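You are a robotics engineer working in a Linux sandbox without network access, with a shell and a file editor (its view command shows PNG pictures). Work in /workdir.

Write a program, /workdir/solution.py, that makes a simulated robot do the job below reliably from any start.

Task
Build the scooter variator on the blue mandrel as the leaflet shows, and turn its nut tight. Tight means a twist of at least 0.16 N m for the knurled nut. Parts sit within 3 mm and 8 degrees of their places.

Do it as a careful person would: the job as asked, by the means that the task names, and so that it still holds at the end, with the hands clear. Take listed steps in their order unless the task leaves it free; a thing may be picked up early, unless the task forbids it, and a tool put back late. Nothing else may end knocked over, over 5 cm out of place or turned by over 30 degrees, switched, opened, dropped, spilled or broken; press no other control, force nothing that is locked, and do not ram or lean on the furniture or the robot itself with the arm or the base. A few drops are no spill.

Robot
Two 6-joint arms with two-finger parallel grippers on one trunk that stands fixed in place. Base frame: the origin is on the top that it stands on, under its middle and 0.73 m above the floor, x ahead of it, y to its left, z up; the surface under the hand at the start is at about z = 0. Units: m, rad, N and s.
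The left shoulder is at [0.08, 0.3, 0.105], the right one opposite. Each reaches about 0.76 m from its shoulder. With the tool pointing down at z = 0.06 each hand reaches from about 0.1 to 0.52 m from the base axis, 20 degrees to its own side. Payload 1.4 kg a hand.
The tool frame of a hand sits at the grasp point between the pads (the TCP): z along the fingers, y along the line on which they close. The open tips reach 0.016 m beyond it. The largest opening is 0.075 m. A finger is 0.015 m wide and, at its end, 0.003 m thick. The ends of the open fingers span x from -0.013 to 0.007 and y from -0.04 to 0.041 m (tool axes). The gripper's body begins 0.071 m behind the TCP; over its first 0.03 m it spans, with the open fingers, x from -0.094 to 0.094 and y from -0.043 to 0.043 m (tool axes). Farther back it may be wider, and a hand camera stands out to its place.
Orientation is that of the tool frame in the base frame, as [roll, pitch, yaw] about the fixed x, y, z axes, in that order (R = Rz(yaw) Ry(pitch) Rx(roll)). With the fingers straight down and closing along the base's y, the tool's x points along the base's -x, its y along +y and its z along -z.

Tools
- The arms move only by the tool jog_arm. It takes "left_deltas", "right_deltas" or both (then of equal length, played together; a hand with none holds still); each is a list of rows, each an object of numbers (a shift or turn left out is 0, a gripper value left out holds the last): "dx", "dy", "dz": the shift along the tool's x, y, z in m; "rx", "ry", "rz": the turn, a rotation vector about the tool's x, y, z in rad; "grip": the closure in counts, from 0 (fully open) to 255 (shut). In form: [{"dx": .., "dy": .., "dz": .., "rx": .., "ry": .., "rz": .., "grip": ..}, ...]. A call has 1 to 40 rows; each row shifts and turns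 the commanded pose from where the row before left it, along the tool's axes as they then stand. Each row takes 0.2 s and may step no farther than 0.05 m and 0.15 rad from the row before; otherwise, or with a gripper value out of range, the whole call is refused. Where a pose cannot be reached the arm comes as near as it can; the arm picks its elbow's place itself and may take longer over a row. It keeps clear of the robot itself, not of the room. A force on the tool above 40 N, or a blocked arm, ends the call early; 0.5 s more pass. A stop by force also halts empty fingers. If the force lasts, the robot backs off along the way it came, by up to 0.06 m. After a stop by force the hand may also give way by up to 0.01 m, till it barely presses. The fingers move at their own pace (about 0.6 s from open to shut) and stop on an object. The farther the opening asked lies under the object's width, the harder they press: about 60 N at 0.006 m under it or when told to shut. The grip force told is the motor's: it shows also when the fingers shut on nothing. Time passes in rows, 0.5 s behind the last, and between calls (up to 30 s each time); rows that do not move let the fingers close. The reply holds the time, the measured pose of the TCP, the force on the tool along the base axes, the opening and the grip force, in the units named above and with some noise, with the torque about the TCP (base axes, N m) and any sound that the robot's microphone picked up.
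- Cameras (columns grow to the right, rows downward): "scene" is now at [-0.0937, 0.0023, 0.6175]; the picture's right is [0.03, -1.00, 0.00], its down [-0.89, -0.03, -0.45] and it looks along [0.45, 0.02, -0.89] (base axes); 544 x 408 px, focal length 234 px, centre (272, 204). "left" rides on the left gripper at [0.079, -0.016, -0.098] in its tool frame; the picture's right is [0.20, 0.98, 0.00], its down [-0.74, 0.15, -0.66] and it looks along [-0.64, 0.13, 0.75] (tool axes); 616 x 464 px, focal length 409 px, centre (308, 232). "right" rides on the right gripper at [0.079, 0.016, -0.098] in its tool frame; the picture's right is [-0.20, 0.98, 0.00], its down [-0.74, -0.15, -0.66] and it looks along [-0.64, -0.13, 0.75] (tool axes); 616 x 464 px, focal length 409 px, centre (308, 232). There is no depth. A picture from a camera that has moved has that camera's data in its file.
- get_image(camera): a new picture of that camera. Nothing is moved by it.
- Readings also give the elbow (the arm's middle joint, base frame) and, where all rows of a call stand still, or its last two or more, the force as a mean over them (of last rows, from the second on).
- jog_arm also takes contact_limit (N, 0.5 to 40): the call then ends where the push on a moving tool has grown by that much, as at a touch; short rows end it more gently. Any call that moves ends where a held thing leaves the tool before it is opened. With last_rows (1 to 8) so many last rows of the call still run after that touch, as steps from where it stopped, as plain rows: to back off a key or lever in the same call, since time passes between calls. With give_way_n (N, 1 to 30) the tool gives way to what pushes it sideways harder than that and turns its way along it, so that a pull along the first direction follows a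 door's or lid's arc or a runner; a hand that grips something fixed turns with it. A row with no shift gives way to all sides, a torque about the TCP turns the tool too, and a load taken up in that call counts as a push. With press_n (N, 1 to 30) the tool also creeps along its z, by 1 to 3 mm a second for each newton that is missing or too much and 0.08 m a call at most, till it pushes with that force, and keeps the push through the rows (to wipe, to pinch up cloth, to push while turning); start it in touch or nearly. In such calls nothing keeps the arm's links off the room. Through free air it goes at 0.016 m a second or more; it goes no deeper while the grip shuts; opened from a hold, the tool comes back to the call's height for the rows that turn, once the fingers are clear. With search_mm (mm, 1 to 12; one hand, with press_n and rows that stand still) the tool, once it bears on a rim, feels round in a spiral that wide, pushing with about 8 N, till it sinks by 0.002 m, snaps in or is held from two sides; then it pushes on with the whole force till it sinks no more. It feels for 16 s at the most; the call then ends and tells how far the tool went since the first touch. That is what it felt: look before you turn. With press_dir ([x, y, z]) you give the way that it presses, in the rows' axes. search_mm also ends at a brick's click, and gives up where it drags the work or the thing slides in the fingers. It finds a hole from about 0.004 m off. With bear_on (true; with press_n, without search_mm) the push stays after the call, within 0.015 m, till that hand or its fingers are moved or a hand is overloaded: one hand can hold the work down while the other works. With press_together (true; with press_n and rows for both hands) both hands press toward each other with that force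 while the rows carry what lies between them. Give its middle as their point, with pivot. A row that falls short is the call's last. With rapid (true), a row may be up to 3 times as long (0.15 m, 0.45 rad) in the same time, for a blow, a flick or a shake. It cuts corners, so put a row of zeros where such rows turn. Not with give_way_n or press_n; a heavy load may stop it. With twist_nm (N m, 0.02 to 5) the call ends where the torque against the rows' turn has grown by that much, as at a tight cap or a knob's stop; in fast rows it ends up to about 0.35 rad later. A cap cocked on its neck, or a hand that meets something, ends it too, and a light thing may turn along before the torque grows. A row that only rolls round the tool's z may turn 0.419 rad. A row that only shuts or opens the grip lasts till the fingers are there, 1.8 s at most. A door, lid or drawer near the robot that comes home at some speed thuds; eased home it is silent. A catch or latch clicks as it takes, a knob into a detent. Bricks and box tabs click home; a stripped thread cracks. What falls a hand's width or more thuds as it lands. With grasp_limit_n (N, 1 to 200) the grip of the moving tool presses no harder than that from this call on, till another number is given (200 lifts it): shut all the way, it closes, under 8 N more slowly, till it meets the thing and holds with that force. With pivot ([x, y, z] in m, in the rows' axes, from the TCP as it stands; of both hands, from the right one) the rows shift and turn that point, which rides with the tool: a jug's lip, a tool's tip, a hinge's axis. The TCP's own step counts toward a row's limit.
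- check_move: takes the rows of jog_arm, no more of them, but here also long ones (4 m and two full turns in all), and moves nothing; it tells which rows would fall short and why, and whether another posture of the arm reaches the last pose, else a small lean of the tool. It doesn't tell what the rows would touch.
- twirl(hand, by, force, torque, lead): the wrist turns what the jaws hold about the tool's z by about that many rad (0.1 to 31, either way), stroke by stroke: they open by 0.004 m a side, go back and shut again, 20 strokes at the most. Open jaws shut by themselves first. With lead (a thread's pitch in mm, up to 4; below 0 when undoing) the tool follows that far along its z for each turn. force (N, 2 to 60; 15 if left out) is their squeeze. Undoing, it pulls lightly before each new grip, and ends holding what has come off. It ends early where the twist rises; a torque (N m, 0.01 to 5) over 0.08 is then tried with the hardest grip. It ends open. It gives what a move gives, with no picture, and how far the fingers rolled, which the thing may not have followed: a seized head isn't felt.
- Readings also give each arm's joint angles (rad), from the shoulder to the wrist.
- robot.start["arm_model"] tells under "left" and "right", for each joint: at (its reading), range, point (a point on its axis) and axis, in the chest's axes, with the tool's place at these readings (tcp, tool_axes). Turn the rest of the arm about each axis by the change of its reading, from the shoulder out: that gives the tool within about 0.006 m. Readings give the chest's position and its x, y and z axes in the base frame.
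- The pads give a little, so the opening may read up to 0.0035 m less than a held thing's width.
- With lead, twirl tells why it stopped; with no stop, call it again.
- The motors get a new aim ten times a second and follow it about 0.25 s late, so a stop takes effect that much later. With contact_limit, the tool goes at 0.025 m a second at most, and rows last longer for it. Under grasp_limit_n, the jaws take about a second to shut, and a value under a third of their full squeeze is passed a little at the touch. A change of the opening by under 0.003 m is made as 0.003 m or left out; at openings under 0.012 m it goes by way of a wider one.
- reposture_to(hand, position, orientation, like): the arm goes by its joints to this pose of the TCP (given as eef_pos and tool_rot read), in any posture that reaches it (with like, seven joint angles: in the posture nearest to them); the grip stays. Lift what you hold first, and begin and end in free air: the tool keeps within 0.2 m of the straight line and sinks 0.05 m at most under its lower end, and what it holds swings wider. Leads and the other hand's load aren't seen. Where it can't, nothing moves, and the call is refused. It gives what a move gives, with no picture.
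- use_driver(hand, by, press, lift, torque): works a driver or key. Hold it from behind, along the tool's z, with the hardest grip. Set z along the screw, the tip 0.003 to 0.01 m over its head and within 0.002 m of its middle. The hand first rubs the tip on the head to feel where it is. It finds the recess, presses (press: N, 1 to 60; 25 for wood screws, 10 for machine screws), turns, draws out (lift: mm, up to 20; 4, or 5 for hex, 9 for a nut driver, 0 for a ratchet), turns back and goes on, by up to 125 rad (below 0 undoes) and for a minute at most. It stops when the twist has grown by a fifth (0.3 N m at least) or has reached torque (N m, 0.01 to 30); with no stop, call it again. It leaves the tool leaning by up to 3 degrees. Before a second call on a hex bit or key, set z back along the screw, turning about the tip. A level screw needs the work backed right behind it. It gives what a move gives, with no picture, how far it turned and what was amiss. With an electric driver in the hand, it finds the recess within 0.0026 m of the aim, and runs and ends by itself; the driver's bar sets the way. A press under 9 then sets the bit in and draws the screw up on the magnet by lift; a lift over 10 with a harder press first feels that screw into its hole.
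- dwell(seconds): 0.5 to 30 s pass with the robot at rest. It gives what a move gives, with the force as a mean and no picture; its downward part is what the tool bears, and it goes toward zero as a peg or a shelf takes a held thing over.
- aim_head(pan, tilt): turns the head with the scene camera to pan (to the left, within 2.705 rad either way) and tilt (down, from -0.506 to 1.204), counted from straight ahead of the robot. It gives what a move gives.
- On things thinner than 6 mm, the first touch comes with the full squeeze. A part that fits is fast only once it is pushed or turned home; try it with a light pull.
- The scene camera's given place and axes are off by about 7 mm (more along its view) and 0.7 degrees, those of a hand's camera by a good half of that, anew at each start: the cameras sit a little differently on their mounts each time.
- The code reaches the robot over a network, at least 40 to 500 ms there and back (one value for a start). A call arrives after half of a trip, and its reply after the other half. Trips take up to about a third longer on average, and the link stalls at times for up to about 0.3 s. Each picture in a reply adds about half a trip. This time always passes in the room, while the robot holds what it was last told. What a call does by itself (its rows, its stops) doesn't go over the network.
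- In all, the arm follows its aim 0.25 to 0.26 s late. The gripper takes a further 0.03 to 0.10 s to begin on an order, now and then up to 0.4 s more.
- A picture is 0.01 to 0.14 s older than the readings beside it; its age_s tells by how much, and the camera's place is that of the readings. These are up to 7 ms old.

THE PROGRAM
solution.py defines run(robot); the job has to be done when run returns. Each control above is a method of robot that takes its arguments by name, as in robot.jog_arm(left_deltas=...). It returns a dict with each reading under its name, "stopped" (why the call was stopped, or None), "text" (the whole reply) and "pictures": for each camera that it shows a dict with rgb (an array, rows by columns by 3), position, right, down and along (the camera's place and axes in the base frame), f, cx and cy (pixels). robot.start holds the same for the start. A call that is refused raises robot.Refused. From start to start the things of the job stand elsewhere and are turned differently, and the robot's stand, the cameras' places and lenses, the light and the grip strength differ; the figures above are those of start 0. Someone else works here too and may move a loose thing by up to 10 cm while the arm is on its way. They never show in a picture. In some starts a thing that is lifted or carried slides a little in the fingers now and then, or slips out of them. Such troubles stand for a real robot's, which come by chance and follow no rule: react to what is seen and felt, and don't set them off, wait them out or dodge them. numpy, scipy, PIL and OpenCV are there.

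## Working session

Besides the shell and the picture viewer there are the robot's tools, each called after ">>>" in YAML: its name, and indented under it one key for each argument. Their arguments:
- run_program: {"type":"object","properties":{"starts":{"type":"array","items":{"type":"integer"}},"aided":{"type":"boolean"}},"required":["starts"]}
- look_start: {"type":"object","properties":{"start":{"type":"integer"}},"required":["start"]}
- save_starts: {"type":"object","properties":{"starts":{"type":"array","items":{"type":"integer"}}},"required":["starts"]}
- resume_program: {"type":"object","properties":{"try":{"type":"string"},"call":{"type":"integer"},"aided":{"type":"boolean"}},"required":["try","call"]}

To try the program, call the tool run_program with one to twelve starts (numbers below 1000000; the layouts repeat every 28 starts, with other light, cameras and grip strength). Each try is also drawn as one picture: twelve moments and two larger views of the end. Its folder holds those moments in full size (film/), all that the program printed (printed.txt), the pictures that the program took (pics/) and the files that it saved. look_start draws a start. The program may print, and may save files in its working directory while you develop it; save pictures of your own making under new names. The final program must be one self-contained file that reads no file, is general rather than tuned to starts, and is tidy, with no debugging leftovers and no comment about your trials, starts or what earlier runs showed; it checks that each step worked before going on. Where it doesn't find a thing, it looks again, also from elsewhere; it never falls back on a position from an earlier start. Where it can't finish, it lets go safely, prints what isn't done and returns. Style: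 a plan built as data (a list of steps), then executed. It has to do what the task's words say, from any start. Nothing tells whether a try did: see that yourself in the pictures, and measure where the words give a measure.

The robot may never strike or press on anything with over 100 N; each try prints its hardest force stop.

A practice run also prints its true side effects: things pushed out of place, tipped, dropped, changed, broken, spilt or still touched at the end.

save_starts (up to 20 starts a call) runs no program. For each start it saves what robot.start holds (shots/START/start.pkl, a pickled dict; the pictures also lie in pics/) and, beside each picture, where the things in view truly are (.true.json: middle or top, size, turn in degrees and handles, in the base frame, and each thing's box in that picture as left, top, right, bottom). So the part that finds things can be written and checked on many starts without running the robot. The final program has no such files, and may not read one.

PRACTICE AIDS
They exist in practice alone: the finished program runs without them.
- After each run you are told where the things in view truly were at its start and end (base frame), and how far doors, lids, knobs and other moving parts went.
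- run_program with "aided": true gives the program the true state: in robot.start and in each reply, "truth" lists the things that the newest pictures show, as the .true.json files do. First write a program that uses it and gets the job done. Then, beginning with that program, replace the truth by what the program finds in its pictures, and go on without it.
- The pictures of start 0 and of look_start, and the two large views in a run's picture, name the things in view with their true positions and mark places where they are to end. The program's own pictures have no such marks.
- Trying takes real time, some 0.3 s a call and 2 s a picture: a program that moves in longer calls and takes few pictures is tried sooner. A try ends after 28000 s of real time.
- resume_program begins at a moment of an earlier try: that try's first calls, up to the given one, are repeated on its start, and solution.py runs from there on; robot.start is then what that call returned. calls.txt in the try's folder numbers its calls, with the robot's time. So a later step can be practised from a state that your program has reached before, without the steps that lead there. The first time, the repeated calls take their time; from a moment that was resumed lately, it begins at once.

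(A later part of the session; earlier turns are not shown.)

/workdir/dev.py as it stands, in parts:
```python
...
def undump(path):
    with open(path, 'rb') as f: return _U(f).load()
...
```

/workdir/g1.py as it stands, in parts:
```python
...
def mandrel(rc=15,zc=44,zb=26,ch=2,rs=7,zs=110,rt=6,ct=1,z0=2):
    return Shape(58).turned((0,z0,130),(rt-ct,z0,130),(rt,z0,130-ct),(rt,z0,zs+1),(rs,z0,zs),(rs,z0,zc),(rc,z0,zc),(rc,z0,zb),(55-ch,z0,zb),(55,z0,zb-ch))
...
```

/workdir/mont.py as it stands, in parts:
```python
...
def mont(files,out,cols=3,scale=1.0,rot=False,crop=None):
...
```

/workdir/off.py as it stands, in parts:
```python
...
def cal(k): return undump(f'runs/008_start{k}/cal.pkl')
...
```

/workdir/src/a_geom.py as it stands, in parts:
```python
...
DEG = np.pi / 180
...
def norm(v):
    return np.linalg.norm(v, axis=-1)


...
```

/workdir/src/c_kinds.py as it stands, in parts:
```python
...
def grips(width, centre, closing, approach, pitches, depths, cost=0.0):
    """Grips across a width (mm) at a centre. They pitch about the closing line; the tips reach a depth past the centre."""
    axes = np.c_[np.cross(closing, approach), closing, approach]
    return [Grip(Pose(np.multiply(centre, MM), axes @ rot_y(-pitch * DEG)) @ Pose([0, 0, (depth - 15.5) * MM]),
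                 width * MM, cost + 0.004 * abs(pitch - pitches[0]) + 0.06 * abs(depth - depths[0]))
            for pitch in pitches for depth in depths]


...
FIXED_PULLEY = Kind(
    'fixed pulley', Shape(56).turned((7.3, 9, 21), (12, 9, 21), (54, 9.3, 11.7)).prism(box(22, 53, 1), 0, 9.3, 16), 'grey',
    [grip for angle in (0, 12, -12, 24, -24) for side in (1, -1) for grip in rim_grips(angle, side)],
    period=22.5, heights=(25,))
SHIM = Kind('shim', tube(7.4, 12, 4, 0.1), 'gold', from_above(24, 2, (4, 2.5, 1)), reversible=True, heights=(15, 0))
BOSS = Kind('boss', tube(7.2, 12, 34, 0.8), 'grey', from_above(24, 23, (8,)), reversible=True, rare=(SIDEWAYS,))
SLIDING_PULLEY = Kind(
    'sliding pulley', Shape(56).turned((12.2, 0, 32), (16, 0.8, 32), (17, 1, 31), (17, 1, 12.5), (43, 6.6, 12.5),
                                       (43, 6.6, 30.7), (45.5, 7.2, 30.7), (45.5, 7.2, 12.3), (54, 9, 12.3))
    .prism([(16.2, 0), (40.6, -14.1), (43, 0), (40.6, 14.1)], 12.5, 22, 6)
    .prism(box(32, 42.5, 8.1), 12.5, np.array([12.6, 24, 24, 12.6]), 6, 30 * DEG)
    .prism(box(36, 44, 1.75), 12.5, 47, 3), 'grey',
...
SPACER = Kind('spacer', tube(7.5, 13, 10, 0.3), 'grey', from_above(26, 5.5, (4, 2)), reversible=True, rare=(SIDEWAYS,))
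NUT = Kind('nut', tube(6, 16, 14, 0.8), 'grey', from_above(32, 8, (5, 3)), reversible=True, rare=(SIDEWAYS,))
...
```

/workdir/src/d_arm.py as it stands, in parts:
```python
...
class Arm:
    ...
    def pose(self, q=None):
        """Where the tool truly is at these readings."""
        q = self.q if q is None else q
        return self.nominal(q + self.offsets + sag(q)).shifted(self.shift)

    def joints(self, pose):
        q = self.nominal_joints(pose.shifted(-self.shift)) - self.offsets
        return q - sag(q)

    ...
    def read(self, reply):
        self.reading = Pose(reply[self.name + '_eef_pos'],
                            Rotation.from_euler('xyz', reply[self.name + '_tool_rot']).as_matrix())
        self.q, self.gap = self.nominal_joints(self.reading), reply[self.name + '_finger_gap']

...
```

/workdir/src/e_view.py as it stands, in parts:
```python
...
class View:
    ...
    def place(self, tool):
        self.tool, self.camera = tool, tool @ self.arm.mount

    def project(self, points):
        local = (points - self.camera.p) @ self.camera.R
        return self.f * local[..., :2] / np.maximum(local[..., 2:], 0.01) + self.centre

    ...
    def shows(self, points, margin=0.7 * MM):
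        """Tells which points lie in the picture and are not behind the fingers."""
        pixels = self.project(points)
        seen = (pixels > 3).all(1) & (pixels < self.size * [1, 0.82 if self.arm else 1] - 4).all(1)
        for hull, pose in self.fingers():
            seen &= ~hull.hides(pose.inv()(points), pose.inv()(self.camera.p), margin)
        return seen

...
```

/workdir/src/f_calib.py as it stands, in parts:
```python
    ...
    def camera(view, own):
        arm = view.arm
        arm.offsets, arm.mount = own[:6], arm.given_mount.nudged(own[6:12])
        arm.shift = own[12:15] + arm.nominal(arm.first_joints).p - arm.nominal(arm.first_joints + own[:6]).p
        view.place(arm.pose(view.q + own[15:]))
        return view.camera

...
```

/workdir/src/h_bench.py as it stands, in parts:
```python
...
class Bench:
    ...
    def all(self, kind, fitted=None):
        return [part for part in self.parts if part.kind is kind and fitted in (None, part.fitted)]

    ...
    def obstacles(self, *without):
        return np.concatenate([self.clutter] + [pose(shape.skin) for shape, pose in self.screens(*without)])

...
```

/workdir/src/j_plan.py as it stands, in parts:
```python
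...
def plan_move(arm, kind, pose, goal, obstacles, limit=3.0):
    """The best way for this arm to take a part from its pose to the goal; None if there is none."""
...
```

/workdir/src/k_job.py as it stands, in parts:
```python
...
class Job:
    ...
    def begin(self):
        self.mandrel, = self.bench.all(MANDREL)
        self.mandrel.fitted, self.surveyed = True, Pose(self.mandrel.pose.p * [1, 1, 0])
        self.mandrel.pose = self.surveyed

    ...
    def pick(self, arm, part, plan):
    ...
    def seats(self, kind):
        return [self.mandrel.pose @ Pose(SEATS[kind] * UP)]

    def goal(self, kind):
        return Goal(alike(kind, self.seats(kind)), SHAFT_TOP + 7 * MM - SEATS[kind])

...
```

```bash
cd /workdir && cat src/i_survey.py src/j_plan.py src/k_job.py src/z_plan.py dev.py off.py build.py t10.py
```

```text
# ---------------------------------------------------------------- the survey

def unknown_bench(middle):
    """Obstacle points that cover whatever may stand on the bench, for moves before it has been seen."""
    x, y = np.mgrid[-0.1:0.8:0.025, -0.9:0.9:0.025].reshape(2, -1)
    return np.r_[ROBOT_BODY, np.c_[x, y, np.maximum(np.interp(x, (0.45, 0.55), (0.15, 0.3)),
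                                                    np.interp(middle - y, (0.38, 0.46), (0.15, 0.24)))]]


def bench_tint(views, middle):
    x, y = np.mgrid[0.12:0.42:0.005, -0.25:0.25:0.005].reshape(2, -1)
    return np.median(np.concatenate([view.tint_at(np.c_[x, y + middle, 0 * x]) for view in views]), 0)


def steep_view(arm, target, roll, obstacles):
    """The steepest safe view of a place on the bench, with the camera rolled to about this side."""
    options = sorted(itertools.product(range(0, 46, 9), range(-135, 181, 45), range(-150, 151, 20), (0.35, 0.42, 0.3)),
                     key=lambda option: option[0] + 0.1 * abs(option[2] - roll) + 200 * abs(option[3] - 0.35))
    for tilt, heading, turn, height in options:
        q = arm.viewpoint(target, height / np.cos(tilt * DEG), heading * DEG, tilt * DEG, turn * DEG)
        if arm.leeway(q) > 0.03 and arm.clearance(q, 0.0, obstacles) > 20 * MM:
            return q
    return None


def survey_stops(arm, middle, obstacles):
    """Steep views of the arm's share of the bench, and slanted ones that bring every joint into play."""
    targets = [np.array([x, y, 0]) for x in (0.08, 0.24, 0.39, 0.53) for y in middle + np.linspace(-0.33, 0.3, 5)]
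    targets = [p for p in targets if 0.12 < norm(p - arm.base) < 0.6 and p[1] * arm.side > -0.16]
    stops = [steep_view(arm, p, 100 * (-1) ** k, obstacles) for k, p in enumerate(targets)]
    if targets:
        heading = bearing(np.mean(targets, 0) - arm.base)
        for radius, lean, swing, tip, roll in ((0.2, 15, 0, 0, 0), (0.3, 30, -20, -25, 10), (0.3, 30, 20, 25, -10),
                                               (0.33, 55, -15, 10, 75), (0.33, 55, 15, -10, -75), (0.2, 20, 0, 30, 50)):
            q = arm.posture(heading, radius, 0.23, lean * DEG) + np.array([swing, 0, 0, 0, tip, roll]) * DEG
            if arm.leeway(q) > 0.03 and arm.clearance(q, 0.0, obstacles) > 20 * MM:
                stops.append(q)
    return [q for q in stops if q is not None]


def tour(arm, stops, obstacles):
    """Pictures from those of the stops that the arm gets to."""
    views = []
    while stops:
        try:
            arm.travel(stops.pop(int(np.argmin([abs(q - arm.q).max() for q in stops]))), obstacles)
            views.append(arm.look())
        except Trouble as trouble:
            print(f'A view is left out: {trouble}.')
    return views


def mandrel_side(pictures):
    """The y of the bluest round patch that the head's pictures show on the bench; None if there is none."""
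    views = [View(picture) for picture in pictures]
    for view in views:
        view.bench_tint = bench_tint(views, 0.05)
    spots = colour_spots(MANDREL, views, Grid((0.12, -0.5), (0.4, 1.15), 4 * MM))
    return spots[0][1] if len(spots) else None
# ---------------------------------------------------------------- choosing grips

Hold = namedtuple('Hold', 'cost tool spare')
Plan = namedtuple('Plan', 'cost grip pick place')
Goal = namedtuple('Goal', 'poses lift')
OPENING, LET_GO = 12 * MM, 7 * MM


def entry(tool, kind):
    """The shift from a grip to where the open fingers are clear of the part."""
    level = -unit(tool.R[..., 2] * [1, 1, 0]) * 28 * MM
    return np.where(abs(tool.R[..., 2:, 1]) > 0.7, level, (min(kind.shape.height, 20 * MM) + 12 * MM) * UP)


def strain(arm, tools, shifts):
    """How awkward these tool poses, and the same shifted, are for the arm; infinite where it cannot take them."""
    joints = [arm.joints(tools.shifted(shift)) for shift in shifts]
    leeway = np.min([arm.leeway(q) for q in joints], 0)
    cost = 0.4 * fade(leeway, 0.25, 0.0) + 0.04 * abs(joints[0][..., 5]) + 0.1 * abs(joints[0][..., 4] - np.pi / 2)
    return np.where(leeway > 0.0, cost + 0.5 * fade(joints[0][..., 2], 0.9, 0.4), np.inf)


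def best_hold(costs, tools, judge, limit):
    """The cheapest of the tool poses, once the judge has added its cost (and any spare height) to each."""
    best = Hold(limit, None, 0.0)
    for k in np.argsort(costs):
        if costs[k] >= best.cost:
            break
        cost, spare = judge(tools[k])
        if costs[k] + cost < best.cost:
            best = Hold(costs[k] + cost, tools[k], spare)
    return best


def crowding(room):
    return 0.5 * fade(room, 4 * MM, 0.8 * MM) if room > 0.8 * MM else np.inf


def nearby(obstacles, poses):
    return obstacles[norm(obstacles[:, :2] - poses.p[:, :2].mean(0)) < 0.33]


def plan_place(arm, grip, goal, obstacles, limit=np.inf):
    """How to put the part, held with this grip, at one of the goal's poses; it may be let go a little above."""
    def judge(tool):
        for spare in np.array([0, 1.5, 3, 5, 8, 12, 17, 23]) * MM:
            if spare <= goal.lift / 3:
                room = arm.clearance(arm.joints(tool.raised(spare)), grip.width + LET_GO, obstacles)
                if room > 0.8 * MM:
                    above = (arm.clearance(arm.joints(tool.raised(goal.lift * share)), grip.width + LET_GO, obstacles)
                             for share in (0.35, 0.7, 1))
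                    return crowding(min(room, *above)) + spare / 0.02, spare
        return np.inf, 0.0

    tools = goal.poses @ grip.tool
    return best_hold(strain(arm, tools, (0, goal.lift * UP)), tools, judge, limit)


def plan_move(arm, kind, pose, goal, obstacles, limit=3.0):
    """The best way for this arm to take a part from its pose to the goal; None if there is none."""
    def picks(grip):
        tools = pose @ kind.likenesses @ grip.tool
        return strain(arm, tools, (0, entry(tools, kind), 35 * MM * UP)), tools

    def judge(tool):
        q, outside = arm.joints(tool), arm.joints(tool.shifted(entry(tool, kind)))
        room = arm.clearance(q, grip.width + OPENING, around_pick)
        if room > 0.8 * MM and arm.clearance(q, grip.width + 5 * MM, around_pick) > 0:
            return crowding(min(room, arm.clearance(outside, grip.width + OPENING, around_pick) - 2 * MM)), 0.0
        return np.inf, 0.0

    around_pick, around_place = nearby(np.r_[obstacles, pose(kind.shape.skin)], pose @ kind.likenesses), nearby(obstacles, goal.poses)
    places = [strain(arm, goal.poses @ grip.tool, (0, goal.lift * UP)).min() for grip in kind.grips]
    least = [grip.cost + picks(grip)[0].min() + place for grip, place in zip(kind.grips, places)]
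    best = Plan(limit, None, None, None)
    for k in np.argsort(least):
        if least[k] >= best.cost - 0.05:
            break
        grip = kind.grips[k]
        pick = best_hold(*picks(grip), judge, best.cost - grip.cost - places[k])
        place = pick.tool and plan_place(arm, grip, goal, around_place, best.cost - grip.cost - pick.cost)
        if place and place.tool:
            best = Plan(grip.cost + pick.cost + place.cost, grip, pick, place)
    return best if best.grip else None
# ---------------------------------------------------------------- the job

SEATS = {FIXED_PULLEY: 0.034, SHIM: 0.055, BOSS: 0.059, SLIDING_PULLEY: 0.055, RAMP_PLATE: 0.088, SPACER: 0.106, NUT: 0.116}


class Lost(Trouble):
    """A part is not where it was thought to be."""

    def __init__(self, part, what):
        super().__init__(f'the {part.kind.name} {what}')
        self.part = part


def alike(kind, poses):
    """All the poses that look like these."""
    both = Pose.stack(poses)[:, None] @ kind.likenesses
    return Pose(both.p.reshape(-1, 3), both.R.reshape(-1, 3, 3))


def nearest_alike(kind, poses, pose):
    """The pose that looks like one of these and differs least from the given one."""
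    options = alike(kind, poses)
    best = options[np.argmin(norm(options.p - pose.p)[:] * 30 - (options.R * pose.R).sum((1, 2)))]
    return best if kind.period else best @ spin(log(best.R.T @ pose.R)[2])


class Job:
    def __init__(self, robot):
        self.robot, self.bench = robot, Bench()
        self.arms = self.left, self.right = Arm(robot, 'left'), Arm(robot, 'right')
        self.mandrel = self.surveyed = None

    # ------------------------------------------------ finding things

    def survey(self):
        """Calibrates the arms, finds all the parts and maps the rest of the bench."""
        guess = mandrel_side([self.robot.start['pictures']['scene']])
        for arm in self.arms:
            arm.rise()
            arm.grip(0)
            arm.park(unknown_bench(guess or 0.0))
        if cached(self): return  #DEV
        middle = mandrel_side([self.robot.start['pictures']['scene'],
                               self.robot.get_image(camera='scene')['pictures']['scene']]) or 0.2
        views, obstacles = [], unknown_bench(middle)
        for arm in self.arms:
            own = tour(arm, survey_stops(arm, middle, obstacles), obstacles)
            arm.park(obstacles)
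            arm.bench_tint = bench_tint(own, middle) if own else None
            for view in own:
                view.bench_tint = arm.bench_tint
            views += own
        grid, matches = Grid((-0.05, middle - 0.45), (0.72, 0.85), 2 * MM), matched_features(views)
        calibrate(self.arms, views, matches)
        self.bench.take_stock(views, grid)
        calibrate(self.arms, views, np.r_[matches, self.bench.matched_parts(views)])
        self.bench.refit(views)
        self.bench.take_stock(views, grid, rare=True)
        if self.bench.missing():
            raise Trouble('not found: ' + ', '.join(kind.name for kind in self.bench.missing()))
        self.bench.add_rests(views, grid)
        self.bench.map_clutter(views, Grid((-0.1, middle - 0.55), (0.8, 1.05), 6 * MM))
        dump('cache', (self.arms, self.bench))  #DEV
        self.begin()

    def begin(self):
        self.mandrel, = self.bench.all(MANDREL)
        self.mandrel.fitted, self.surveyed = True, Pose(self.mandrel.pose.p * [1, 1, 0])
        self.mandrel.pose = self.surveyed

    def stack(self):
        return [part for part in self.bench.parts if part.fitted]

    def see_part(self, part, view):
        """Corrects a loose part's pose from a close picture."""
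        shape, screens = part.kind.shape, self.bench.screens(part)
        turns = np.array([0, -1, 1]) * min(10 * DEG, 3 * MM / shape.radius)
        start = search(shape, [part.pose.turned(turn, part.middle) for turn in turns], [view], 6 * MM, screens)[0][1]
        found = fit(shape, start, [view], freedom((3, 3, 0.8), (0.4, 0.4, 10)), screens)
        show('part', view, part, found, screens)  #DEV
        if found.score < 0.3:
            raise Lost(part, 'is no longer in its place')
        part.pose = found.pose

    def see_hold(self, arm, view, first=False):
        """Corrects the pose of the held part in the hand."""
        part, shape = arm.held, arm.held.kind.shape
        guess = view.tool @ arm.in_hand
        sideways = part.kind is FIXED_PULLEY
        free = freedom((3, 3 if sideways else 0.4, 3), (8, 8, 8) if sideways else (2.5, 8, 2.5), view.tool.R)
        found = fit(shape, guess, [view], free, reaches=(6, 4, 3, 2, 2, 1.5))
        if first or found.score < 0.8 * part.score:
            axis = view.tool.R[:, 0 if sideways else 1]
            poses = [nudge_about(guess, np.r_[0, 0, 0, axis * turn * DEG], view.tool([0, 0, 0.011]))
                     for turn in np.arange(-4, 5) * (3 if sideways else 6)]
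            fits = [fit(shape, pose, [view], free, reaches=(6, 4, 3, 2, 2, 1.5))
                    for _, pose in search(shape, poses, [view], 5 * MM, axes=view.tool.R.T[::2])[:3]]
            found = max(fits + [found], key=lambda found: found.score)
        show('hold', view, part, found, (), guess)  #DEV
        if found.score < 0.25:
            raise Trouble(f'the {part.kind.name} is not seen in the hand')
        part.pose, part.score, arm.in_hand = found.pose, found.score, view.tool.inv() @ found.pose

    def see_stack(self, view):
        """Moves the mandrel and all that is on it to where this picture has them."""
        held, base = view.arm.held, self.mandrel.pose
        group = Group([(part.kind.shape, base.inv() @ part.pose) for part in self.stack()])
        screens = [(held.kind.shape, held.pose)] if held else []
        start = search(group, [base], [view], 4 * MM, screens)[0][1]
        found = fit(group, start, [view], freedom((1.5, 1.5, 1), (0.25, 0.25, 0)), screens, guess=self.surveyed)
        show('stack', view, group, found, screens, self.surveyed)  #DEV
        if found.score < 0.2:
            raise Trouble('the mandrel is not seen')
        for part in self.stack():
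            part.pose = found.pose @ base.inv() @ part.pose

    # ------------------------------------------------ handling things

    def travel(self, arm, tool):
        arm.travel(arm.joints(tool), self.bench.obstacles(arm.held))

    def pick(self, arm, part, plan):
        kind, width, tool = part.kind, plan.grip.width, plan.pick.tool
        on_part, outside = part.pose.inv() @ tool, entry(tool, kind)
        arm.grip(width + OPENING)
        self.travel(arm, tool.shifted(outside))
        for _ in range(3):
            arm.settle(tool.shifted(outside), point=(0, 0, 0.012))
            self.see_part(part, arm.look())
            tool = part.pose @ on_part
            error = tool.shifted(outside) - arm.pose()
            if norm(error[:2]) < 2 * MM and norm(error[3:]) < 3 * DEG:
                break
        arm.go_straight(tool, 8 * MM, learn=0.3)
        if norm((tool - arm.pose())[:3]) > 1.5 * MM:
            arm.go_straight(tool)
        note('at grip', (tool - arm.pose()) * 1e3)  #DEV
        if norm((tool - arm.pose())[:3]) > 4 * MM:
            arm.go_straight(tool.shifted(outside))
            raise Trouble(f'something is in the way at the {kind.name}')
        arm.grip(0)
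        arm.held, arm.in_hand = part, arm.pose().inv() @ part.pose
        arm.in_hand.p[1] = on_part.inv().p[1] + (arm.in_hand.R - on_part.R.T)[1] @ -on_part.p
        note('gap', arm.gap * 1e3, width * 1e3)  #DEV
        arm.go_straight(arm.pose().raised(35 * MM), 7 * MM, learn=0.5)
        if not width - 5 * MM < arm.gap < width + 4 * MM:
            raise Lost(part, 'was missed')
        self.see_hold(arm, arm.look(), first=True)

    def seats(self, kind):
        return [self.mandrel.pose @ Pose(SEATS[kind] * UP)]

    def goal(self, kind):
        return Goal(alike(kind, self.seats(kind)), SHAFT_TOP + 7 * MM - SEATS[kind])

    def aim(self, arm, tool, lift, within):
        """Brings the held part over its seat, by pictures that show both; gives the tool's pose at the seat."""
        kind = arm.held.kind
        for _ in range(5):
            middle = arm.in_hand(kind.shape.middle)
            arm.settle(tool.raised(lift), within, middle)
            view, wanted = arm.look(), tool @ arm.in_hand
            self.see_hold(arm, view)
            self.see_stack(view)
            seat = nearest_alike(kind, self.seats(kind), wanted)
            tool, error = seat @ arm.in_hand.inv(), seat(kind.shape.middle) - arm.held.middle
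            error, askew = error @ rot_z(-arm.side * arm.q[0]), norm((seat - arm.held.pose)[3:])
            note('aim', error * 1e3 + lift * 1e3 * UP, round(askew / DEG, 1))  #DEV
            if (abs(error[:2]) < within).all() and askew < 2 * DEG:
                break
        return tool

    def lower(self, arm, tool, heights):
        """Lowers the tool through these heights, feeling round where it is held up; gives the height that it gets to."""
        for height in heights:
            arm.go_straight(tool.raised(height), 5 * MM)
            for radius in (1.0, 2.0, 3.0):
                short = (arm.pose().p - tool.p)[2] - height
                note('lower', round(height * 1e3), (arm.pose() - tool.raised(height)) * 1e3)  #DEV
                if short < 3 * MM:
                    break
                press = tool.raised(max(height, height + short - 5 * MM))
                arm.follow([arm.joints(press.shifted([*xy, 0])) for xy in ring(radius * MM, 8)])
            else:
                break
            tool = tool.shifted((arm.pose().p - tool.p) * [0.5, 0.5, 0])
        return (arm.pose().p - tool.p)[2]

    def let_go(self, arm, lift):
        """Opens the fingers and takes them away."""
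        part, tool = arm.held, arm.pose()
        arm.grip(arm.gap + LET_GO + 2 * MM)
        arm.held = None
        if part.kind is FIXED_PULLEY:
            arm.go_straight(tool.shifted(entry(tool, part.kind)), 7 * MM)
        arm.go_straight(arm.pose().raised(lift), 12 * MM)

    def put_on(self, kind):
        """Takes a part that goes over the shaft and lowers it to its seat."""
        arm, (part,), goal = self.left, self.bench.all(kind), self.goal(kind)
        plan = plan_move(arm, kind, part.pose, goal, self.bench.obstacles(part))
        if not plan:
            raise Trouble(f'no grip on the {kind.name}')
        note('plan', kind.name, kind.grips.index(plan.grip), round(plan.cost, 2), plan.place.spare, arm.joints(plan.pick.tool), arm.joints(plan.place.tool))  #DEV
        self.pick(arm, part, plan)
        place = plan_place(arm, Grip(arm.in_hand.inv(), plan.grip.width, 0), goal, self.bench.obstacles(part))
        if not place.tool:
            raise Trouble(f'the {kind.name} is held askew')
        self.travel(arm, place.tool.raised(goal.lift + 4 * MM))
        tool = self.aim(arm, place.tool, goal.lift, (0.8 * MM, 0.6 * MM))
        top = SHAFT_TOP - SEATS[kind] - (9 * MM if kind is FIXED_PULLEY else 0)
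        height = self.lower(arm, tool, [*np.arange(top - 6 * MM, place.spare + 3 * MM, -9 * MM), place.spare])
        note('lowered', height * 1e3, place.spare * 1e3)  #DEV
        if height > top - 3 * MM:
            raise Trouble(f'the {kind.name} does not go over the shaft')
        wanted = tool @ arm.in_hand
        self.let_go(arm, goal.lift - height + 10 * MM)
        part.pose, part.fitted = wanted, True
        self.see_stack(arm.look())
# ---------------------------------------------------------------- the plan

Step = namedtuple('Step', 'name action arguments')

PLAN = [
    Step('find the parts', Job.survey, ()),
    Step('put on the fixed pulley', Job.put_on, (FIXED_PULLEY,)),
    Step('put on the shim', Job.put_on, (SHIM,)),
    Step('put on the boss', Job.put_on, (BOSS,)),
    Step('put on the sliding pulley', Job.put_on, (SLIDING_PULLEY,)),
]


def run(robot):
    job = Job(robot)
    for number, step in enumerate(PLAN):
        job = checkpoint(job, number)  #DEV
        if job is None: return  #DEV
        if number < job.first: continue  #DEV
        try:
            step.action(job, *step.arguments)
        except Trouble as trouble:
            print(f'{step.name}: {trouble}')
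            return


# ================= development harness (not in the final file)
import pickle, sys, time, io, os
np.set_printoptions(precision=1, suppress=True, linewidth=220)
_LOG = []
def note(*a):
    with open('notes.txt', 'a') as f: print(f'[{_R.n if _R else 0} {_R.clock if _R else 0:.0f}]', *a, file=f)
_R = None
class _P(pickle.Pickler):
    def persistent_id(self, o):
        if isinstance(o, _Robot): return 'robot'
        if type(o).__name__ == 'Kind': return 'kind:' + o.name
        if isinstance(o, type) and globals().get(o.__name__) is o: return 'class:' + o.__name__
    def reducer_override(self, o):
        if globals().get(type(o).__name__) is type(o) and type(o).__name__ in ('Pose', 'Arm', 'View', 'Part', 'Bench', 'Job'):
            return object.__new__, (type(o),), o.__dict__
        return NotImplemented
class _U(pickle.Unpickler):
    def persistent_load(self, k):
        if k == 'robot': return _R
        if k.startswith('kind:'): return [x for x in globals().values() if type(x).__name__ == 'Kind' and x.name == k[5:]][0]
        return globals()[k[6:]]
def dump(name, o):
    with open(name + '.pkl', 'wb') as f: _P(f).dump(o)
def undump(path):
    with open(path, 'rb') as f: return _U(f).load()
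class _Robot:
    def __init__(s, r): s.r, s.start, s.Refused, s.n, s.clock, s.truth = r, r.start, r.Refused, 0, 0, None
    def __getattr__(s, k):
        def call(**kw):
            s.n += 1
            o = getattr(s.r, k)(**kw); s.clock = o.get('clock', s.clock); s.last = o
            if o.get('truth'): s.truth = o['truth']
            head = o['text'].split('clock')[0].strip()
            with open('texts.txt', 'a') as f: print(s.n, s.clock, k, head[:400].replace('\n', ' | '), [x for x in o['text'].split('\n') if 'sound' in x], file=f)
            return o
        return call
import json, glob
CFG = json.load(open('/workdir/cfg.json')) if os.path.exists('/workdir/cfg.json') else {}
def start_number(): return int(os.getcwd().split('start')[-1].split('_')[0])
def cached(job):
    path = f'/workdir/cache/{start_number()}.pkl'
    if not CFG.get('cache') or not os.path.exists(path): return False
    arms, job.bench = undump(path)
    for a, b in zip(job.arms, arms): a.offsets, a.shift, a.mount, a.bench_tint = b.offsets, b.shift, b.mount, b.bench_tint
    job.begin()
    return True
def checkpoint(job, number):
    if number == 0:
        job.first = 0
        if CFG.get('resume'):
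            job = undump('/workdir/runs/' + CFG['resume']); _R.n = job.calls
            for a in job.arms: a.read(_R.start) if 'left_eef_pos' in _R.start else 0
    elif number > job.first:
        job.first, job.calls = number, _R.n; dump(f'job{number}_call{_R.n}', job)
    if number >= job.first: note('=====', number, PLAN[number].name)
    return None if number > CFG.get('last', 99) else job
def overlay(view, shape, pose, screens=(), zoom=300, pad=14):
    uv = view.project(pose(shape.hull.corners)); lo = np.clip(uv.min(0) - pad, 0, view.size - 30).astype(int); hi = np.clip(uv.max(0) + pad, lo + 30, view.size).astype(int)
    im = view.rgb[lo[1]:hi[1], lo[0]:hi[0], ::-1]; im = (255 * (im / max(120, np.percentile(im, 99.5))).clip(0, 1) ** .7).astype(np.uint8); z = zoom / max(im.shape[:2]); im = cv2.resize(im, None, fx=z, fy=z, interpolation=cv2.INTER_CUBIC)
    for u in (view.project(pose(visible_edges(shape, pose, view, screens)[0])) - lo + .5) * z - .5: cv2.circle(im, tuple(np.round(u * 4).astype(int)), 3, (255, 0, 255), -1, cv2.LINE_AA, 2)
    return im[::-1, ::-1].copy()
def show(tag, view, thing, found, screens=(), before=None):
    shape = thing.kind.shape if hasattr(thing, 'kind') else thing; before = before or thing.pose; name = thing.kind.name if hasattr(thing, 'kind') else ''
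    d = np.r_[(found.pose(shape.middle) - before(shape.middle)) * 1e3, (found.pose - before)[3:] / DEG]
    if tag == 'hold': d = np.r_[d[:3] @ view.tool.R, d[3:] @ view.tool.R]
    note(tag, name, round(found.score, 2), found.count, d)
    if not _R: return
    os.makedirs('ov', exist_ok=True); im = overlay(view, shape, found.pose, screens, 380); cv2.putText(im, f'{_R.n} {tag} {found.score:.2f}', (3, 14), 0, .5, (0, 255, 255)); cv2.imwrite(f'ov/{_R.n:04d}_{tag}.jpg', im)
    if CFG.get('views'): dump(f'ov/{_R.n:04d}_{tag}', (view, thing if name else None, found.pose, before))
    for t in (_R.truth or []) if name and tag != 'stack' else []:
        if name in t['name'] and 'rest' not in t['name'] and norm(found.pose(shape.middle) - t['centre']) < .03: note('   truth', (found.pose(shape.middle) - t['centre']) * 1e3, 'tilt', t['tilt'], round(angle_between(found.pose.R[:, 2], UP) / DEG, 1), 'yaw', t['yaw'], round(found.pose.yaw / DEG, 1))
_run = run
def run(robot):
    global _R
    _R = _Robot(robot); t = time.time()
    try: _run(_R)
    except Exception:
        import traceback; note(traceback.format_exc()); raise
import build,json,glob,time,sys
exec(build.source())
from mont import mont
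STARTS=[0,2,5,8,9,11,13,15,17,22,23,27]
def truth(k):
    out=[]
    for f in ('scene','left','right'):
        for t in json.load(open(f'shots/{k}/pics/000_{f}.true.json'))['things']:
            if not any(t['name']==o['name'] and t['centre']==o['centre'] for o in out): out.append(t)
    return out
def cal(k): return undump(f'runs/008_start{k}/cal.pkl')
KEY={'blue mandrel':'mandrel','finned fixed pulley':'fixed','brass shim':'shim','steel boss':'boss','sliding pulley':'sliding','orange roller':'roller','gold ramp plate':'ramp','white slide':'slide','dark spacer':'spacer','knurled nut':'nut'}
def true_pose(t):
    k=KEY[t['name']];c=np.array(t['centre']);y=t['yaw']*DEG;z=t['foot_top_z']
    if k=='roller' and z[1]-z[0]>.017: return Pose(c,rot_z(y)@rot_x(np.pi/2))@Pose([0,0,-.0075])
    return Pose([c[0],c[1],z[0]],rot_z(y+(30*DEG if k in('sliding','ramp') else 0)))
def over(view,items,zoom=300,pad=10,screens=()):
    uv=np.concatenate([view.project(p(s.hull.corners)) for s,p in items]);lo=np.clip(uv.min(0)-pad,0,view.size-10).astype(int);hi=np.clip(uv.max(0)+pad,lo+10,view.size).astype(int)
    im=view.rgb[lo[1]:hi[1],lo[0]:hi[0],::-1];im=(255*(im/max(120,np.percentile(im,99.5))).clip(0,1)**.75).astype(np.uint8);z=zoom/max(im.shape[:2]);im=cv2.resize(im,None,fx=z,fy=z,interpolation=cv2.INTER_CUBIC)
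    for s,p in items:
        pts,_=visible_edges(s,p,view,[(a,b) for a,b in list(items)+list(screens) if b is not p])
        for u in (view.project(p(pts))-lo+.5)*z-.5: cv2.circle(im,tuple(np.round(u*4).astype(int)),3,(255,0,255),-1,cv2.LINE_AA,2)
    return im
def tune(make,par,steps,cases,free,rounds=3,reaches=(2,1.5,1.5)):
    "cases: [pose, views, screens]"
    def score(par,keep=False):
        s=make(**par);tot=0;n=0
        for c in cases:
            f=fit(s,c[0],c[1],free,c[2],reaches);tot+=f.score*f.count;n+=f.count
            if keep: c[0]=f.pose
        return tot/n
    best=score(par,True)
    for r in range(rounds):
        for k,st in steps.items():
            for d in (st/2**r,-st/2**r):
                while True:
                    p2={**par,k:round(par[k]+d,2)};s=score(p2)
                    if s<=best: break
                    best,par=s,p2
        best=score(par,True);print(round(best,3),par)
    return par
KIND={'mandrel':MANDREL,'fixed':FIXED_PULLEY,'shim':SHIM,'boss':BOSS,'sliding':SLIDING_PULLEY,'roller':ROLLER,'ramp':RAMP_PLATE,'slide':SLIDE,'spacer':SPACER,'nut':NUT}
SHAPES={k:v.shape for k,v in KIND.items()}
def cal2(k):
    arms,views=cal(k);m=truth(k)[0]['centre'];m=[t for t in truth(k) if 'mandrel' in t['name']][0]['centre']
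    x,y=np.mgrid[.1:.42:.005,-.25:.25:.005].reshape(2,-1);G=np.c_[x,y+m[1],0*x]
    for who in (*arms,None):
        vs=[v for v in views if v.arm is who]
        if not vs: continue
        b=np.median(np.concatenate([v.tint_at(G) for v in vs]),0)
        for v in vs: v.bench_tint=b
    return arms,views,np.array(m)
import glob,sys
def source(dev=True):
    s='\n\n'.join(open(f).read() for f in ['/workdir/src/head.py']+sorted(glob.glob('/workdir/src/?_*.py')))
    s=s.replace('cv2.setNumThreads(1)\n\n\n','cv2.setNumThreads(1)\n\n')
    if dev: return s+open('/workdir/dev.py').read()
    return ''.join(l for l in s.splitlines(True) if not l.rstrip().endswith('#DEV'))
if __name__=='__main__': open('/workdir/solution.py','w').write(source('final' not in sys.argv))
exec(open('off.py').read())
note=lambda *a:0
import os;os.makedirs('cache',exist_ok=True)
for k in map(int,sys.argv[1:]):
    arms,views,m=cal2(k);scene=views[-1];views=views[:-1];B=Bench();grid=Grid((-.05,m[1]-.45),(.72,.85),.002)
    M=np.load(f'runs/008_start{k}/m.npy');M=np.c_[M,np.nan*M[:,0]];calibrate(arms,views,M);B.take_stock(views,grid)
    calibrate(arms,views,np.r_[M,B.matched_parts(views)]);B.refit(views);B.take_stock(views,grid);t0=time.time();B.add_rests(views,grid);t1=time.time()
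    B.map_clutter(views,Grid((-.1,m[1]-.55),(.8,1.05),.006))
    for a in arms: a.bench_tint=next((v.bench_tint for v in views if v.arm is a),None)
    dump(f'cache/{k}',(arms,B))
    st=pickle.load(open(f'shots/{k}/start.pkl','rb'))['pictures']['scene'];p2=dict(st,rgb=scene.rgb)
    print(k,round(t1-t0),[(p.pose.p*1e3-[0,m[1]*1e3,0],round(p.pose.yaw/DEG)) for p in B.all(RACK)],len(B.clutter),[round((mandrel_side(x) or 9)-m[1],3) for x in ([st],[p2],[st,p2])],flush=True)
```

```bash
cd /workdir && ls v pics runs start0/pics && cat mont.py && cat shots/0/pics/000_scene.true.json | head -c 2500
```

```text
pics:

runs:
003_start0
004_start0
005_start0
006_start0
007_start0
007_start1
007_start2
007_start3
008_start0
008_start11
008_start13
008_start15
008_start17
008_start2
008_start22
008_start23
008_start27
008_start5
008_start8
008_start9
009_start15
010_start11
010_start2

start0/pics:
000_left.json
000_left.png
000_right.json
000_right.png
000_scene.json
000_scene.png

v:
a.png
b.png
c.png
h0.png
h11.png
h13.png
h15.png
h17.png
h2.png
h22.png
h23.png
h27.png
h5.png
h8.png
h9.png
m.png
n.png
import sys,cv2,numpy as np
def mont(files,out,cols=3,scale=1.0,rot=False,crop=None):
    ims=[]
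    for f in files:
        im=cv2.imread(f) if isinstance(f,str) else f
        if crop: im=im[crop[1]:crop[3],crop[0]:crop[2]]
        if rot: im=im[::-1,::-1]
        im=cv2.resize(im,None,fx=scale,fy=scale,interpolation=cv2.INTER_CUBIC if scale>1 else cv2.INTER_AREA)
        if isinstance(f,str): cv2.putText(im,f.split('/')[-1][:-4],(4,16),0,0.5,(0,255,255),1)
        ims.append(im)
    h=max(i.shape[0] for i in ims);w=max(i.shape[1] for i in ims)
    ims=[np.pad(i,((0,h-i.shape[0]),(0,w-i.shape[1]),(0,0))) for i in ims]
    while len(ims)%cols: ims.append(np.zeros_like(ims[0]))
    cv2.imwrite(out,np.vstack([np.hstack(ims[i:i+cols]) for i in range(0,len(ims),cols)]))
if __name__=='__main__':
    import argparse
    a=argparse.ArgumentParser();a.add_argument('f',nargs='+');a.add_argument('-c',type=int,default=3);a.add_argument('-s',type=float,default=1);a.add_argument('-r',action='store_true');a.add_argument('-o',default='v/m.png');a.add_argument('-k',type=int,nargs=4)
    a=a.parse_args();mont(a.f,a.o,a.c,a.s,a.r,a.k)
{"time_s": 0.0, "things": [{"name": "blue mandrel", "centre": [0.275, 0.045, 0.065], "size": [0.11, 0.11, 0.13], "yaw": -90.0, "tilt": 0, "foot_top_z": [0.0, 0.13], "box": [246, 160, 283, 204]}, {"name": "finned fixed pulley", "centre": [0.402, 0.12, 0.036], "size": [0.108, 0.108, 0.021], "yaw": -93.0, "tilt": 0, "foot_top_z": [0.025, 0.046], "box": [226, 134, 260, 162]}, {"name": "brass shim", "centre": [0.25, 0.141, 0.017], "size": [0.024, 0.024, 0.004], "yaw": -88.0, "tilt": 0, "foot_top_z": [0.015, 0.019], "box": [228, 187, 236, 195]}, {"name": "steel boss", "centre": [0.347, 0.294, 0.017], "size": [0.024, 0.024, 0.034], "yaw": -45.0, "tilt": 0, "foot_top_z": [0.0, 0.034], "box": [182, 156, 193, 169]}, {"name": "sliding pulley", "centre": [0.237, 0.26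, 0.024], "size": [0.108, 0.108, 0.047], "yaw": -3.0, "tilt": 0, "foot_top_z": [0.0, 0.047], "box": [174, 176, 211, 211]}, {"name": "orange roller", "centre": [0.42, -0.02, 0.01], "size": [0.02, 0.015, 0.02], "yaw": 79.0, "tilt": 0, "foot_top_z": [0.0, 0.02], "box": [284, 145, 290, 153]}, {"name": "orange roller", "centre": [0.016, -0.137, 0.01], "size": [0.02, 0.015, 0.02], "yaw": 27.0, "tilt": 0, "foot_top_z": [0.0, 0.02], "box": [327, 272, 336, 281]}, {"name": "orange roller", "centre": [0.27, -0.094, 0.01], "size": [0.02, 0.015, 0.02], "yaw": 146.0, "tilt": 0, "foot_top_z": [0.0, 0.02], "box": [307, 185, 315, 193]}, {"name": "orange roller", "centre": [0.076, -0.026, 0.01], "size": [0.02, 0.015, 0.02], "yaw": 45.0, "tilt": 0, "foot_top_z": [0.0, 0.02], "box": [283, 247, 292, 256]}, {"name": "orange roller", "centre": [0.117, -0.163, 0.01], "size": [0.02, 0.015, 0.02], "yaw": 153.0, "tilt": 0, "foot_top_z": [0.0, 0.02], "box": [334, 234, 342, 243]}, {"name": "orange roller", "centre": [0.281, -0.038, 0.01], "size": [0.02, 0.015, 0.02], "yaw": 26.0, "tilt": 0, "foot_top_z": [0.0, 0.02], "box": [289, 181, 296, 189]}, {"name": "gold ramp plate", "centre": [0.359, -0.176, 0.009], "size": [0.083, 0.082, 0.018], "yaw": 114.0, "tilt": 0, "foot_top_z": [0.0, 0.018], "box": [323, 156, 349, 178]}, {"name": "white slide", "centre": [0.361, 0.0, 0.009], "size": [0.012, 0.019, 0.017], "yaw": 108.0, "tilt": 0, "foot_top_z": [0.0, 0.017], "box": [278, 160, 283, 167]}, {"name": "white slide", "centre": [0.116, -0.116, 0.009], "size": [0.012, 0.019, 0.017], "yaw": -112.0, "tilt": 0, "foot_top_z": [0.0, 0.017], "box": [318, 234, 325, 242]}, {"name": "white slide", "centre": [0.448, 0.03, 0.009], "size": [0.012, 0.019, 0.
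```

View /workdir/start0/pics/000_scene.png

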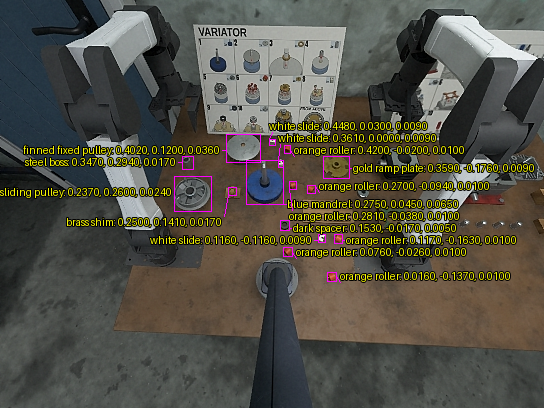

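```bash
cd /workdir && cat > t11.py <<'E'
exec(open('off.py').read())
np.set_printoptions(precision=1,suppress=True,linewidth=200)
for k in map(int,sys.argv[1:]):
    arms,B=undump(f'cache/{k}.pkl');J=object.__new__(Job);J.bench=B;J.arms=J.left,J.right=arms;J.begin()
    print('start',k,'mandrel',J.mandrel.pose.p*1e3)
    for kind in (FIXED_PULLEY,SHIM,BOSS,SLIDING_PULLEY,SPACER,NUT):
        part,=B.all(kind);t0=time.time();goal=J.goal(kind)
        plan=plan_move(J.left,kind,part.pose,goal,B.obstacles(part))
        if plan: print('  ',kind.name,part.pose.p*1e3,'grip',kind.grips.index(plan.grip),round(plan.cost,2),round(plan.pick.cost,2),round(plan.place.cost,2),plan.place.spare,J.left.joints(plan.pick.tool)/DEG,J.left.joints(plan.place.tool)/DEG,round(time.time()-t0,1))
        else: print('  ',kind.name,part.pose.p*1e3,'NONE',round(time.time()-t0,1))
        part.pose,part.fitted=J.seats(kind)[0],True
E
timeout 500 python t11.py 0 2 5 8 9 11
```

```text
start 0 mandrel [274.3  44.4   0. ]
   fixed pulley [401.3 119.1  25.5] NONE 0.3
   shim [249.6 140.1  16.1] grip 5 0.43 0.02 0.2 0.0 [ 42.8  -4.4 128.2  42.2  93.8  13. ] [ 52.6  12.1 101.2  52.4  92.1   3. ] 2.5
   boss [346.3 292.6  -0.3] grip 0 0.01 0.0 0.01 0.0 [  2.4  -6.2 131.3  30.6  91.3  -0.2] [ 52.3   2.6 108.7  44.5  89.   -6.8] 0.0
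   sliding pulley [237.5 259.2   2.1] grip 40 0.45 0.42 0.03 0.0 [ 10.8 -31.  144.4  47.4  78.3 -40.1] [ 51.    3.1 106.7  48.2  82.1 -27.1] 0.3
   spacer [152.  -17.3   2.3] grip 1 0.18 0.05 0.01 0.0 [ 76.4   7.1 120.1  28.7  89.   -6.8] [ 52.2   1.6 101.7  52.5  88.9  -6.9] 0.5
   nut [ 262.  -249.2   -0.6] grip 7 0.67 0.5 0.01 0.0 [71.3 57.  45.  43.4 90.4 -1.6] [ 53.2  -7.7 110.6  42.7  93.2   3.2] 0.2
start 2 mandrel [326.6 344.8   0. ]
   fixed pulley [421.6 502.3  26.3] grip 19 2.53 0.7 1.3 0.012 [-60.8  31.  124.3 -18.   19.1  44.3] [-62.7  -2.6 173.7 -39.   21.4  50.1] 0.4
   shim [219.7 409.3  16.3] grip 5 0.48 0.0 0.25 0.0 [-35.  -13.  136.3  47.5  89.3   4.8] [ -9.8   1.6 114.   55.2  86.6 -10.4] 2.2
   boss [305.3 499.2   0.7] grip 0 0.01 0.0 0.0 0.0 [-39.2   5.3 120.6  34.8  88.6  -0.1] [-10.3  -8.2 120.   48.9  88.3  -1. ] 0.0
   sliding pulley [128.1 552.3   3.7] grip 63 0.22 0.1 0.08 0.0 [-71.6 -17.2 140.2  28.5  95.4  11.5] [ -1.1  -9.9 121.2  52.9 113.7  54.5] 0.2
   spacer [352.5 205.7   1.1] grip 3 0.3 0.08 0.05 0.0 [ 16.6  12.4 114.   44.3  89.5   5.8] [-10.3   0.5 103.   67.2  88.3  -1. ] 1.0
   nut [370.8  76.1  -1.3] grip 3 0.44 0.22 0.06 0.0 [34.7 27.7 93.1 49.9 89.1  3.7] [-10.3   0.6 100.2  69.9  88.3  -1. ] 0.7
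start 5 mandrel [323.2  95.5   0. ]
   fixed pulley [451.  262.6  25.5] NONE 0.6
   shim [204.5 127.9  17.1] grip 0 0.49 0.0 0.49 0.003 [ 46.9 -12.9 138.4  39.1  91.1  -0.3] [ 37.4   9.6 107.1  49.8  97.8  19.1] 2.0
   boss [214.2  36.5   1.5] grip 0 0.01 0.01 0.0 0.0 [ 56.6   4.6 121.8  38.   89.1  -6. ] [ 36.3   8.1 104.1  52.3  90.9  -1. ] 0.0
   sliding pulley [201.5 328.9   3.3] grip 60 0.52 0.44 0.09 0.0 [ -2.9 -19.  138.6  70.9 108.  100.5] [ 34.6   8.4 102.3  55.5  80.3 -31. ] 0.2
   spacer [476.7 158.5  -0.1] grip 1 0.63 0.5 0.0 0.0 [ 15.9  40.2  73.4  61.8  70.8 -69.8] [36.3  7.  97.4 60.1 90.9 -0.9] 0.7
   nut [415.4  96.    0.6] grip 15 0.65 0.22 0.15 0.0 [14.9 39.9 80.3 66.6 68.9 76. ] [ 20.    4.5 103.5  69.4  70.  104.3] 1.2
start 8 mandrel [277.2  91.3   0. ]
   fixed pulley [381.5 243.2  25.6] NONE 0.2
   shim [100.1  88.   16.3] grip 5 0.44 0.02 0.2 0.0 [ 78.5  -8.6 132.7  45.7  93.3  18.8] [ 44.1   7.2 107.9  54.   90.4   2.3] 2.3
   boss [165.  113.7   0.5] grip 0 0.0 0.0 0.0 0.0 [ 61.3 -19.2 141.8  36.5  90.4   0. ] [ 44.5  -2.5 114.7  46.9  91.3   2.5] 0.0
   sliding pulley [223.  313.9   1.8] grip 60 0.21 0.19 0.02 0.0 [  0.9 -31.8 145.5  51.4 104.   42.7] [ 43.1  -2.7 113.5  49.   84.1 -17.6] 0.2
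   spacer [111.3 154.    2.9] grip 1 0.18 0.05 0.0 0.0 [ 76.6 -32.2 150.5  46.5 103.7  41.2] [ 44.5  -3.6 107.7  54.9  91.3   2.5] 0.3
   nut [ 400.7 -209.3   -0.9] NONE 0.1
start 9 mandrel [345.8 135.3   0. ]
   fixed pulley [367.7 317.1  26.3] NONE 0.2
   shim [236.9 242.4  16.5] grip 5 0.5 0.0 0.28 0.0 [ 17.  -15.4 138.4  47.6  88.6  -1.9] [ 29.5  13.6 100.5  56.5  87.3  -9.5] 2.5
   boss [393.1 -22.5   0.6] grip 0 0.0 0.0 0.0 0.0 [43.5 35.2 79.2 45.7 89.7  2.4] [ 29.1   4.  108.4  47.9  88.8  -0. ] 0.0
   sliding pulley [204.  424.2   1.7] grip 60 0.24 0.19 0.04 0.0 [-36.1 -21.7 140.6  49.  104.8  51.1] [ 27.3   4.8 105.9  52.6  78.5 -30.3] 0.2
   spacer [110.7 145.4   2.7] grip 1 0.18 0.05 0.0 0.0 [ 75.2 -30.7 150.3  46.5 103.2  44.3] [ 29.1   2.8 101.6  55.9  88.8  -0. ] 0.3
   nut [478.  138.8   0.3] grip 9 0.6 0.4 0.0 0.0 [ 14.3  21.5 109.2  15.6  66.4 -29.1] [ 28.9 -15.3 122.1  33.4  88.4  -0.1] 1.0
start 11 mandrel [321.4 459.7   0. ]
   fixed pulley [400.  665.2  28.5] NONE 0.5
   shim [191.2 438.5  18.3] grip 5 0.42 0.0 0.2 0.0 [-47.6 -18.6 139.2  45.8  87.7  -0.3] [-31.8   5.4 109.4  51.6  88.8   5.5] 2.8
   boss [136.4 538.5   2.6] grip 0 0.01 0.0 0.01 0.0 [-73.6 -13.3 136.7  33.   90.    4.6] [-30.8  -4.2 115.9  44.8  90.5   6. ] 0.0
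   sliding pulley [156.9 669.8   3.6] grip 60 0.22 0.19 0.03 0.0 [-78.8  16.3 103.1  41.6  74.2 -42.7] [-29.4  -3.6 113.8  48.7  97.4  26.4] 0.2
   spacer [142.9 204.8   2.7] grip 1 0.2 0.07 0.01 0.0 [ 47.  -40.7 153.   51.6  71.5 -53.9] [-30.8  -5.2 108.8  52.9  90.5   6.1] 0.2
   nut [435.1 558.2   0.5] grip 3 0.2 0.04 0.01 0.0 [-35.8  40.5  71.1  57.2  94.2  40.3] [-31.8   4.4  95.6  66.3  88.8   5.5] 0.9
```

```bash
cd /workdir && cat > t12.py <<'E'
exec(open('off.py').read())
ims=[]
for k in (0,2,5,8,9,13,15,17,22,23):
    arms,views=cal(k);_,B=undump(f'cache/{k}.pkl');p,=B.all(FIXED_PULLEY)
    c=[(np.arcsin((v.camera.p-p.pose.p)[2]/norm(v.camera.p-p.pose.p))*norm(v.camera.p-p.pose.p),i) for i,v in enumerate(views) if v.arm and v.shows(p.pose(FIXED_PULLEY.shape.points)).mean()>.9]
    v=views[min(c)[1]]
    uv=v.project(p.pose(FIXED_PULLEY.shape.hull.corners));lo=np.clip(uv.min(0)-10,0,v.size).astype(int);hi=np.clip(uv.max(0)+10,0,v.size).astype(int)
    im=v.rgb[lo[1]:hi[1],lo[0]:hi[0],::-1];im=(255*(im/im.max())**.6).astype(np.uint8);z=400/max(im.shape[:2]);ims.append(cv2.resize(im,None,fx=z,fy=z,interpolation=cv2.INTER_CUBIC)[::-1,::-1])
mont(ims[:9],'v/m.png',3)
E
timeout 500 python t12.py
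```

```text
(no output)
```

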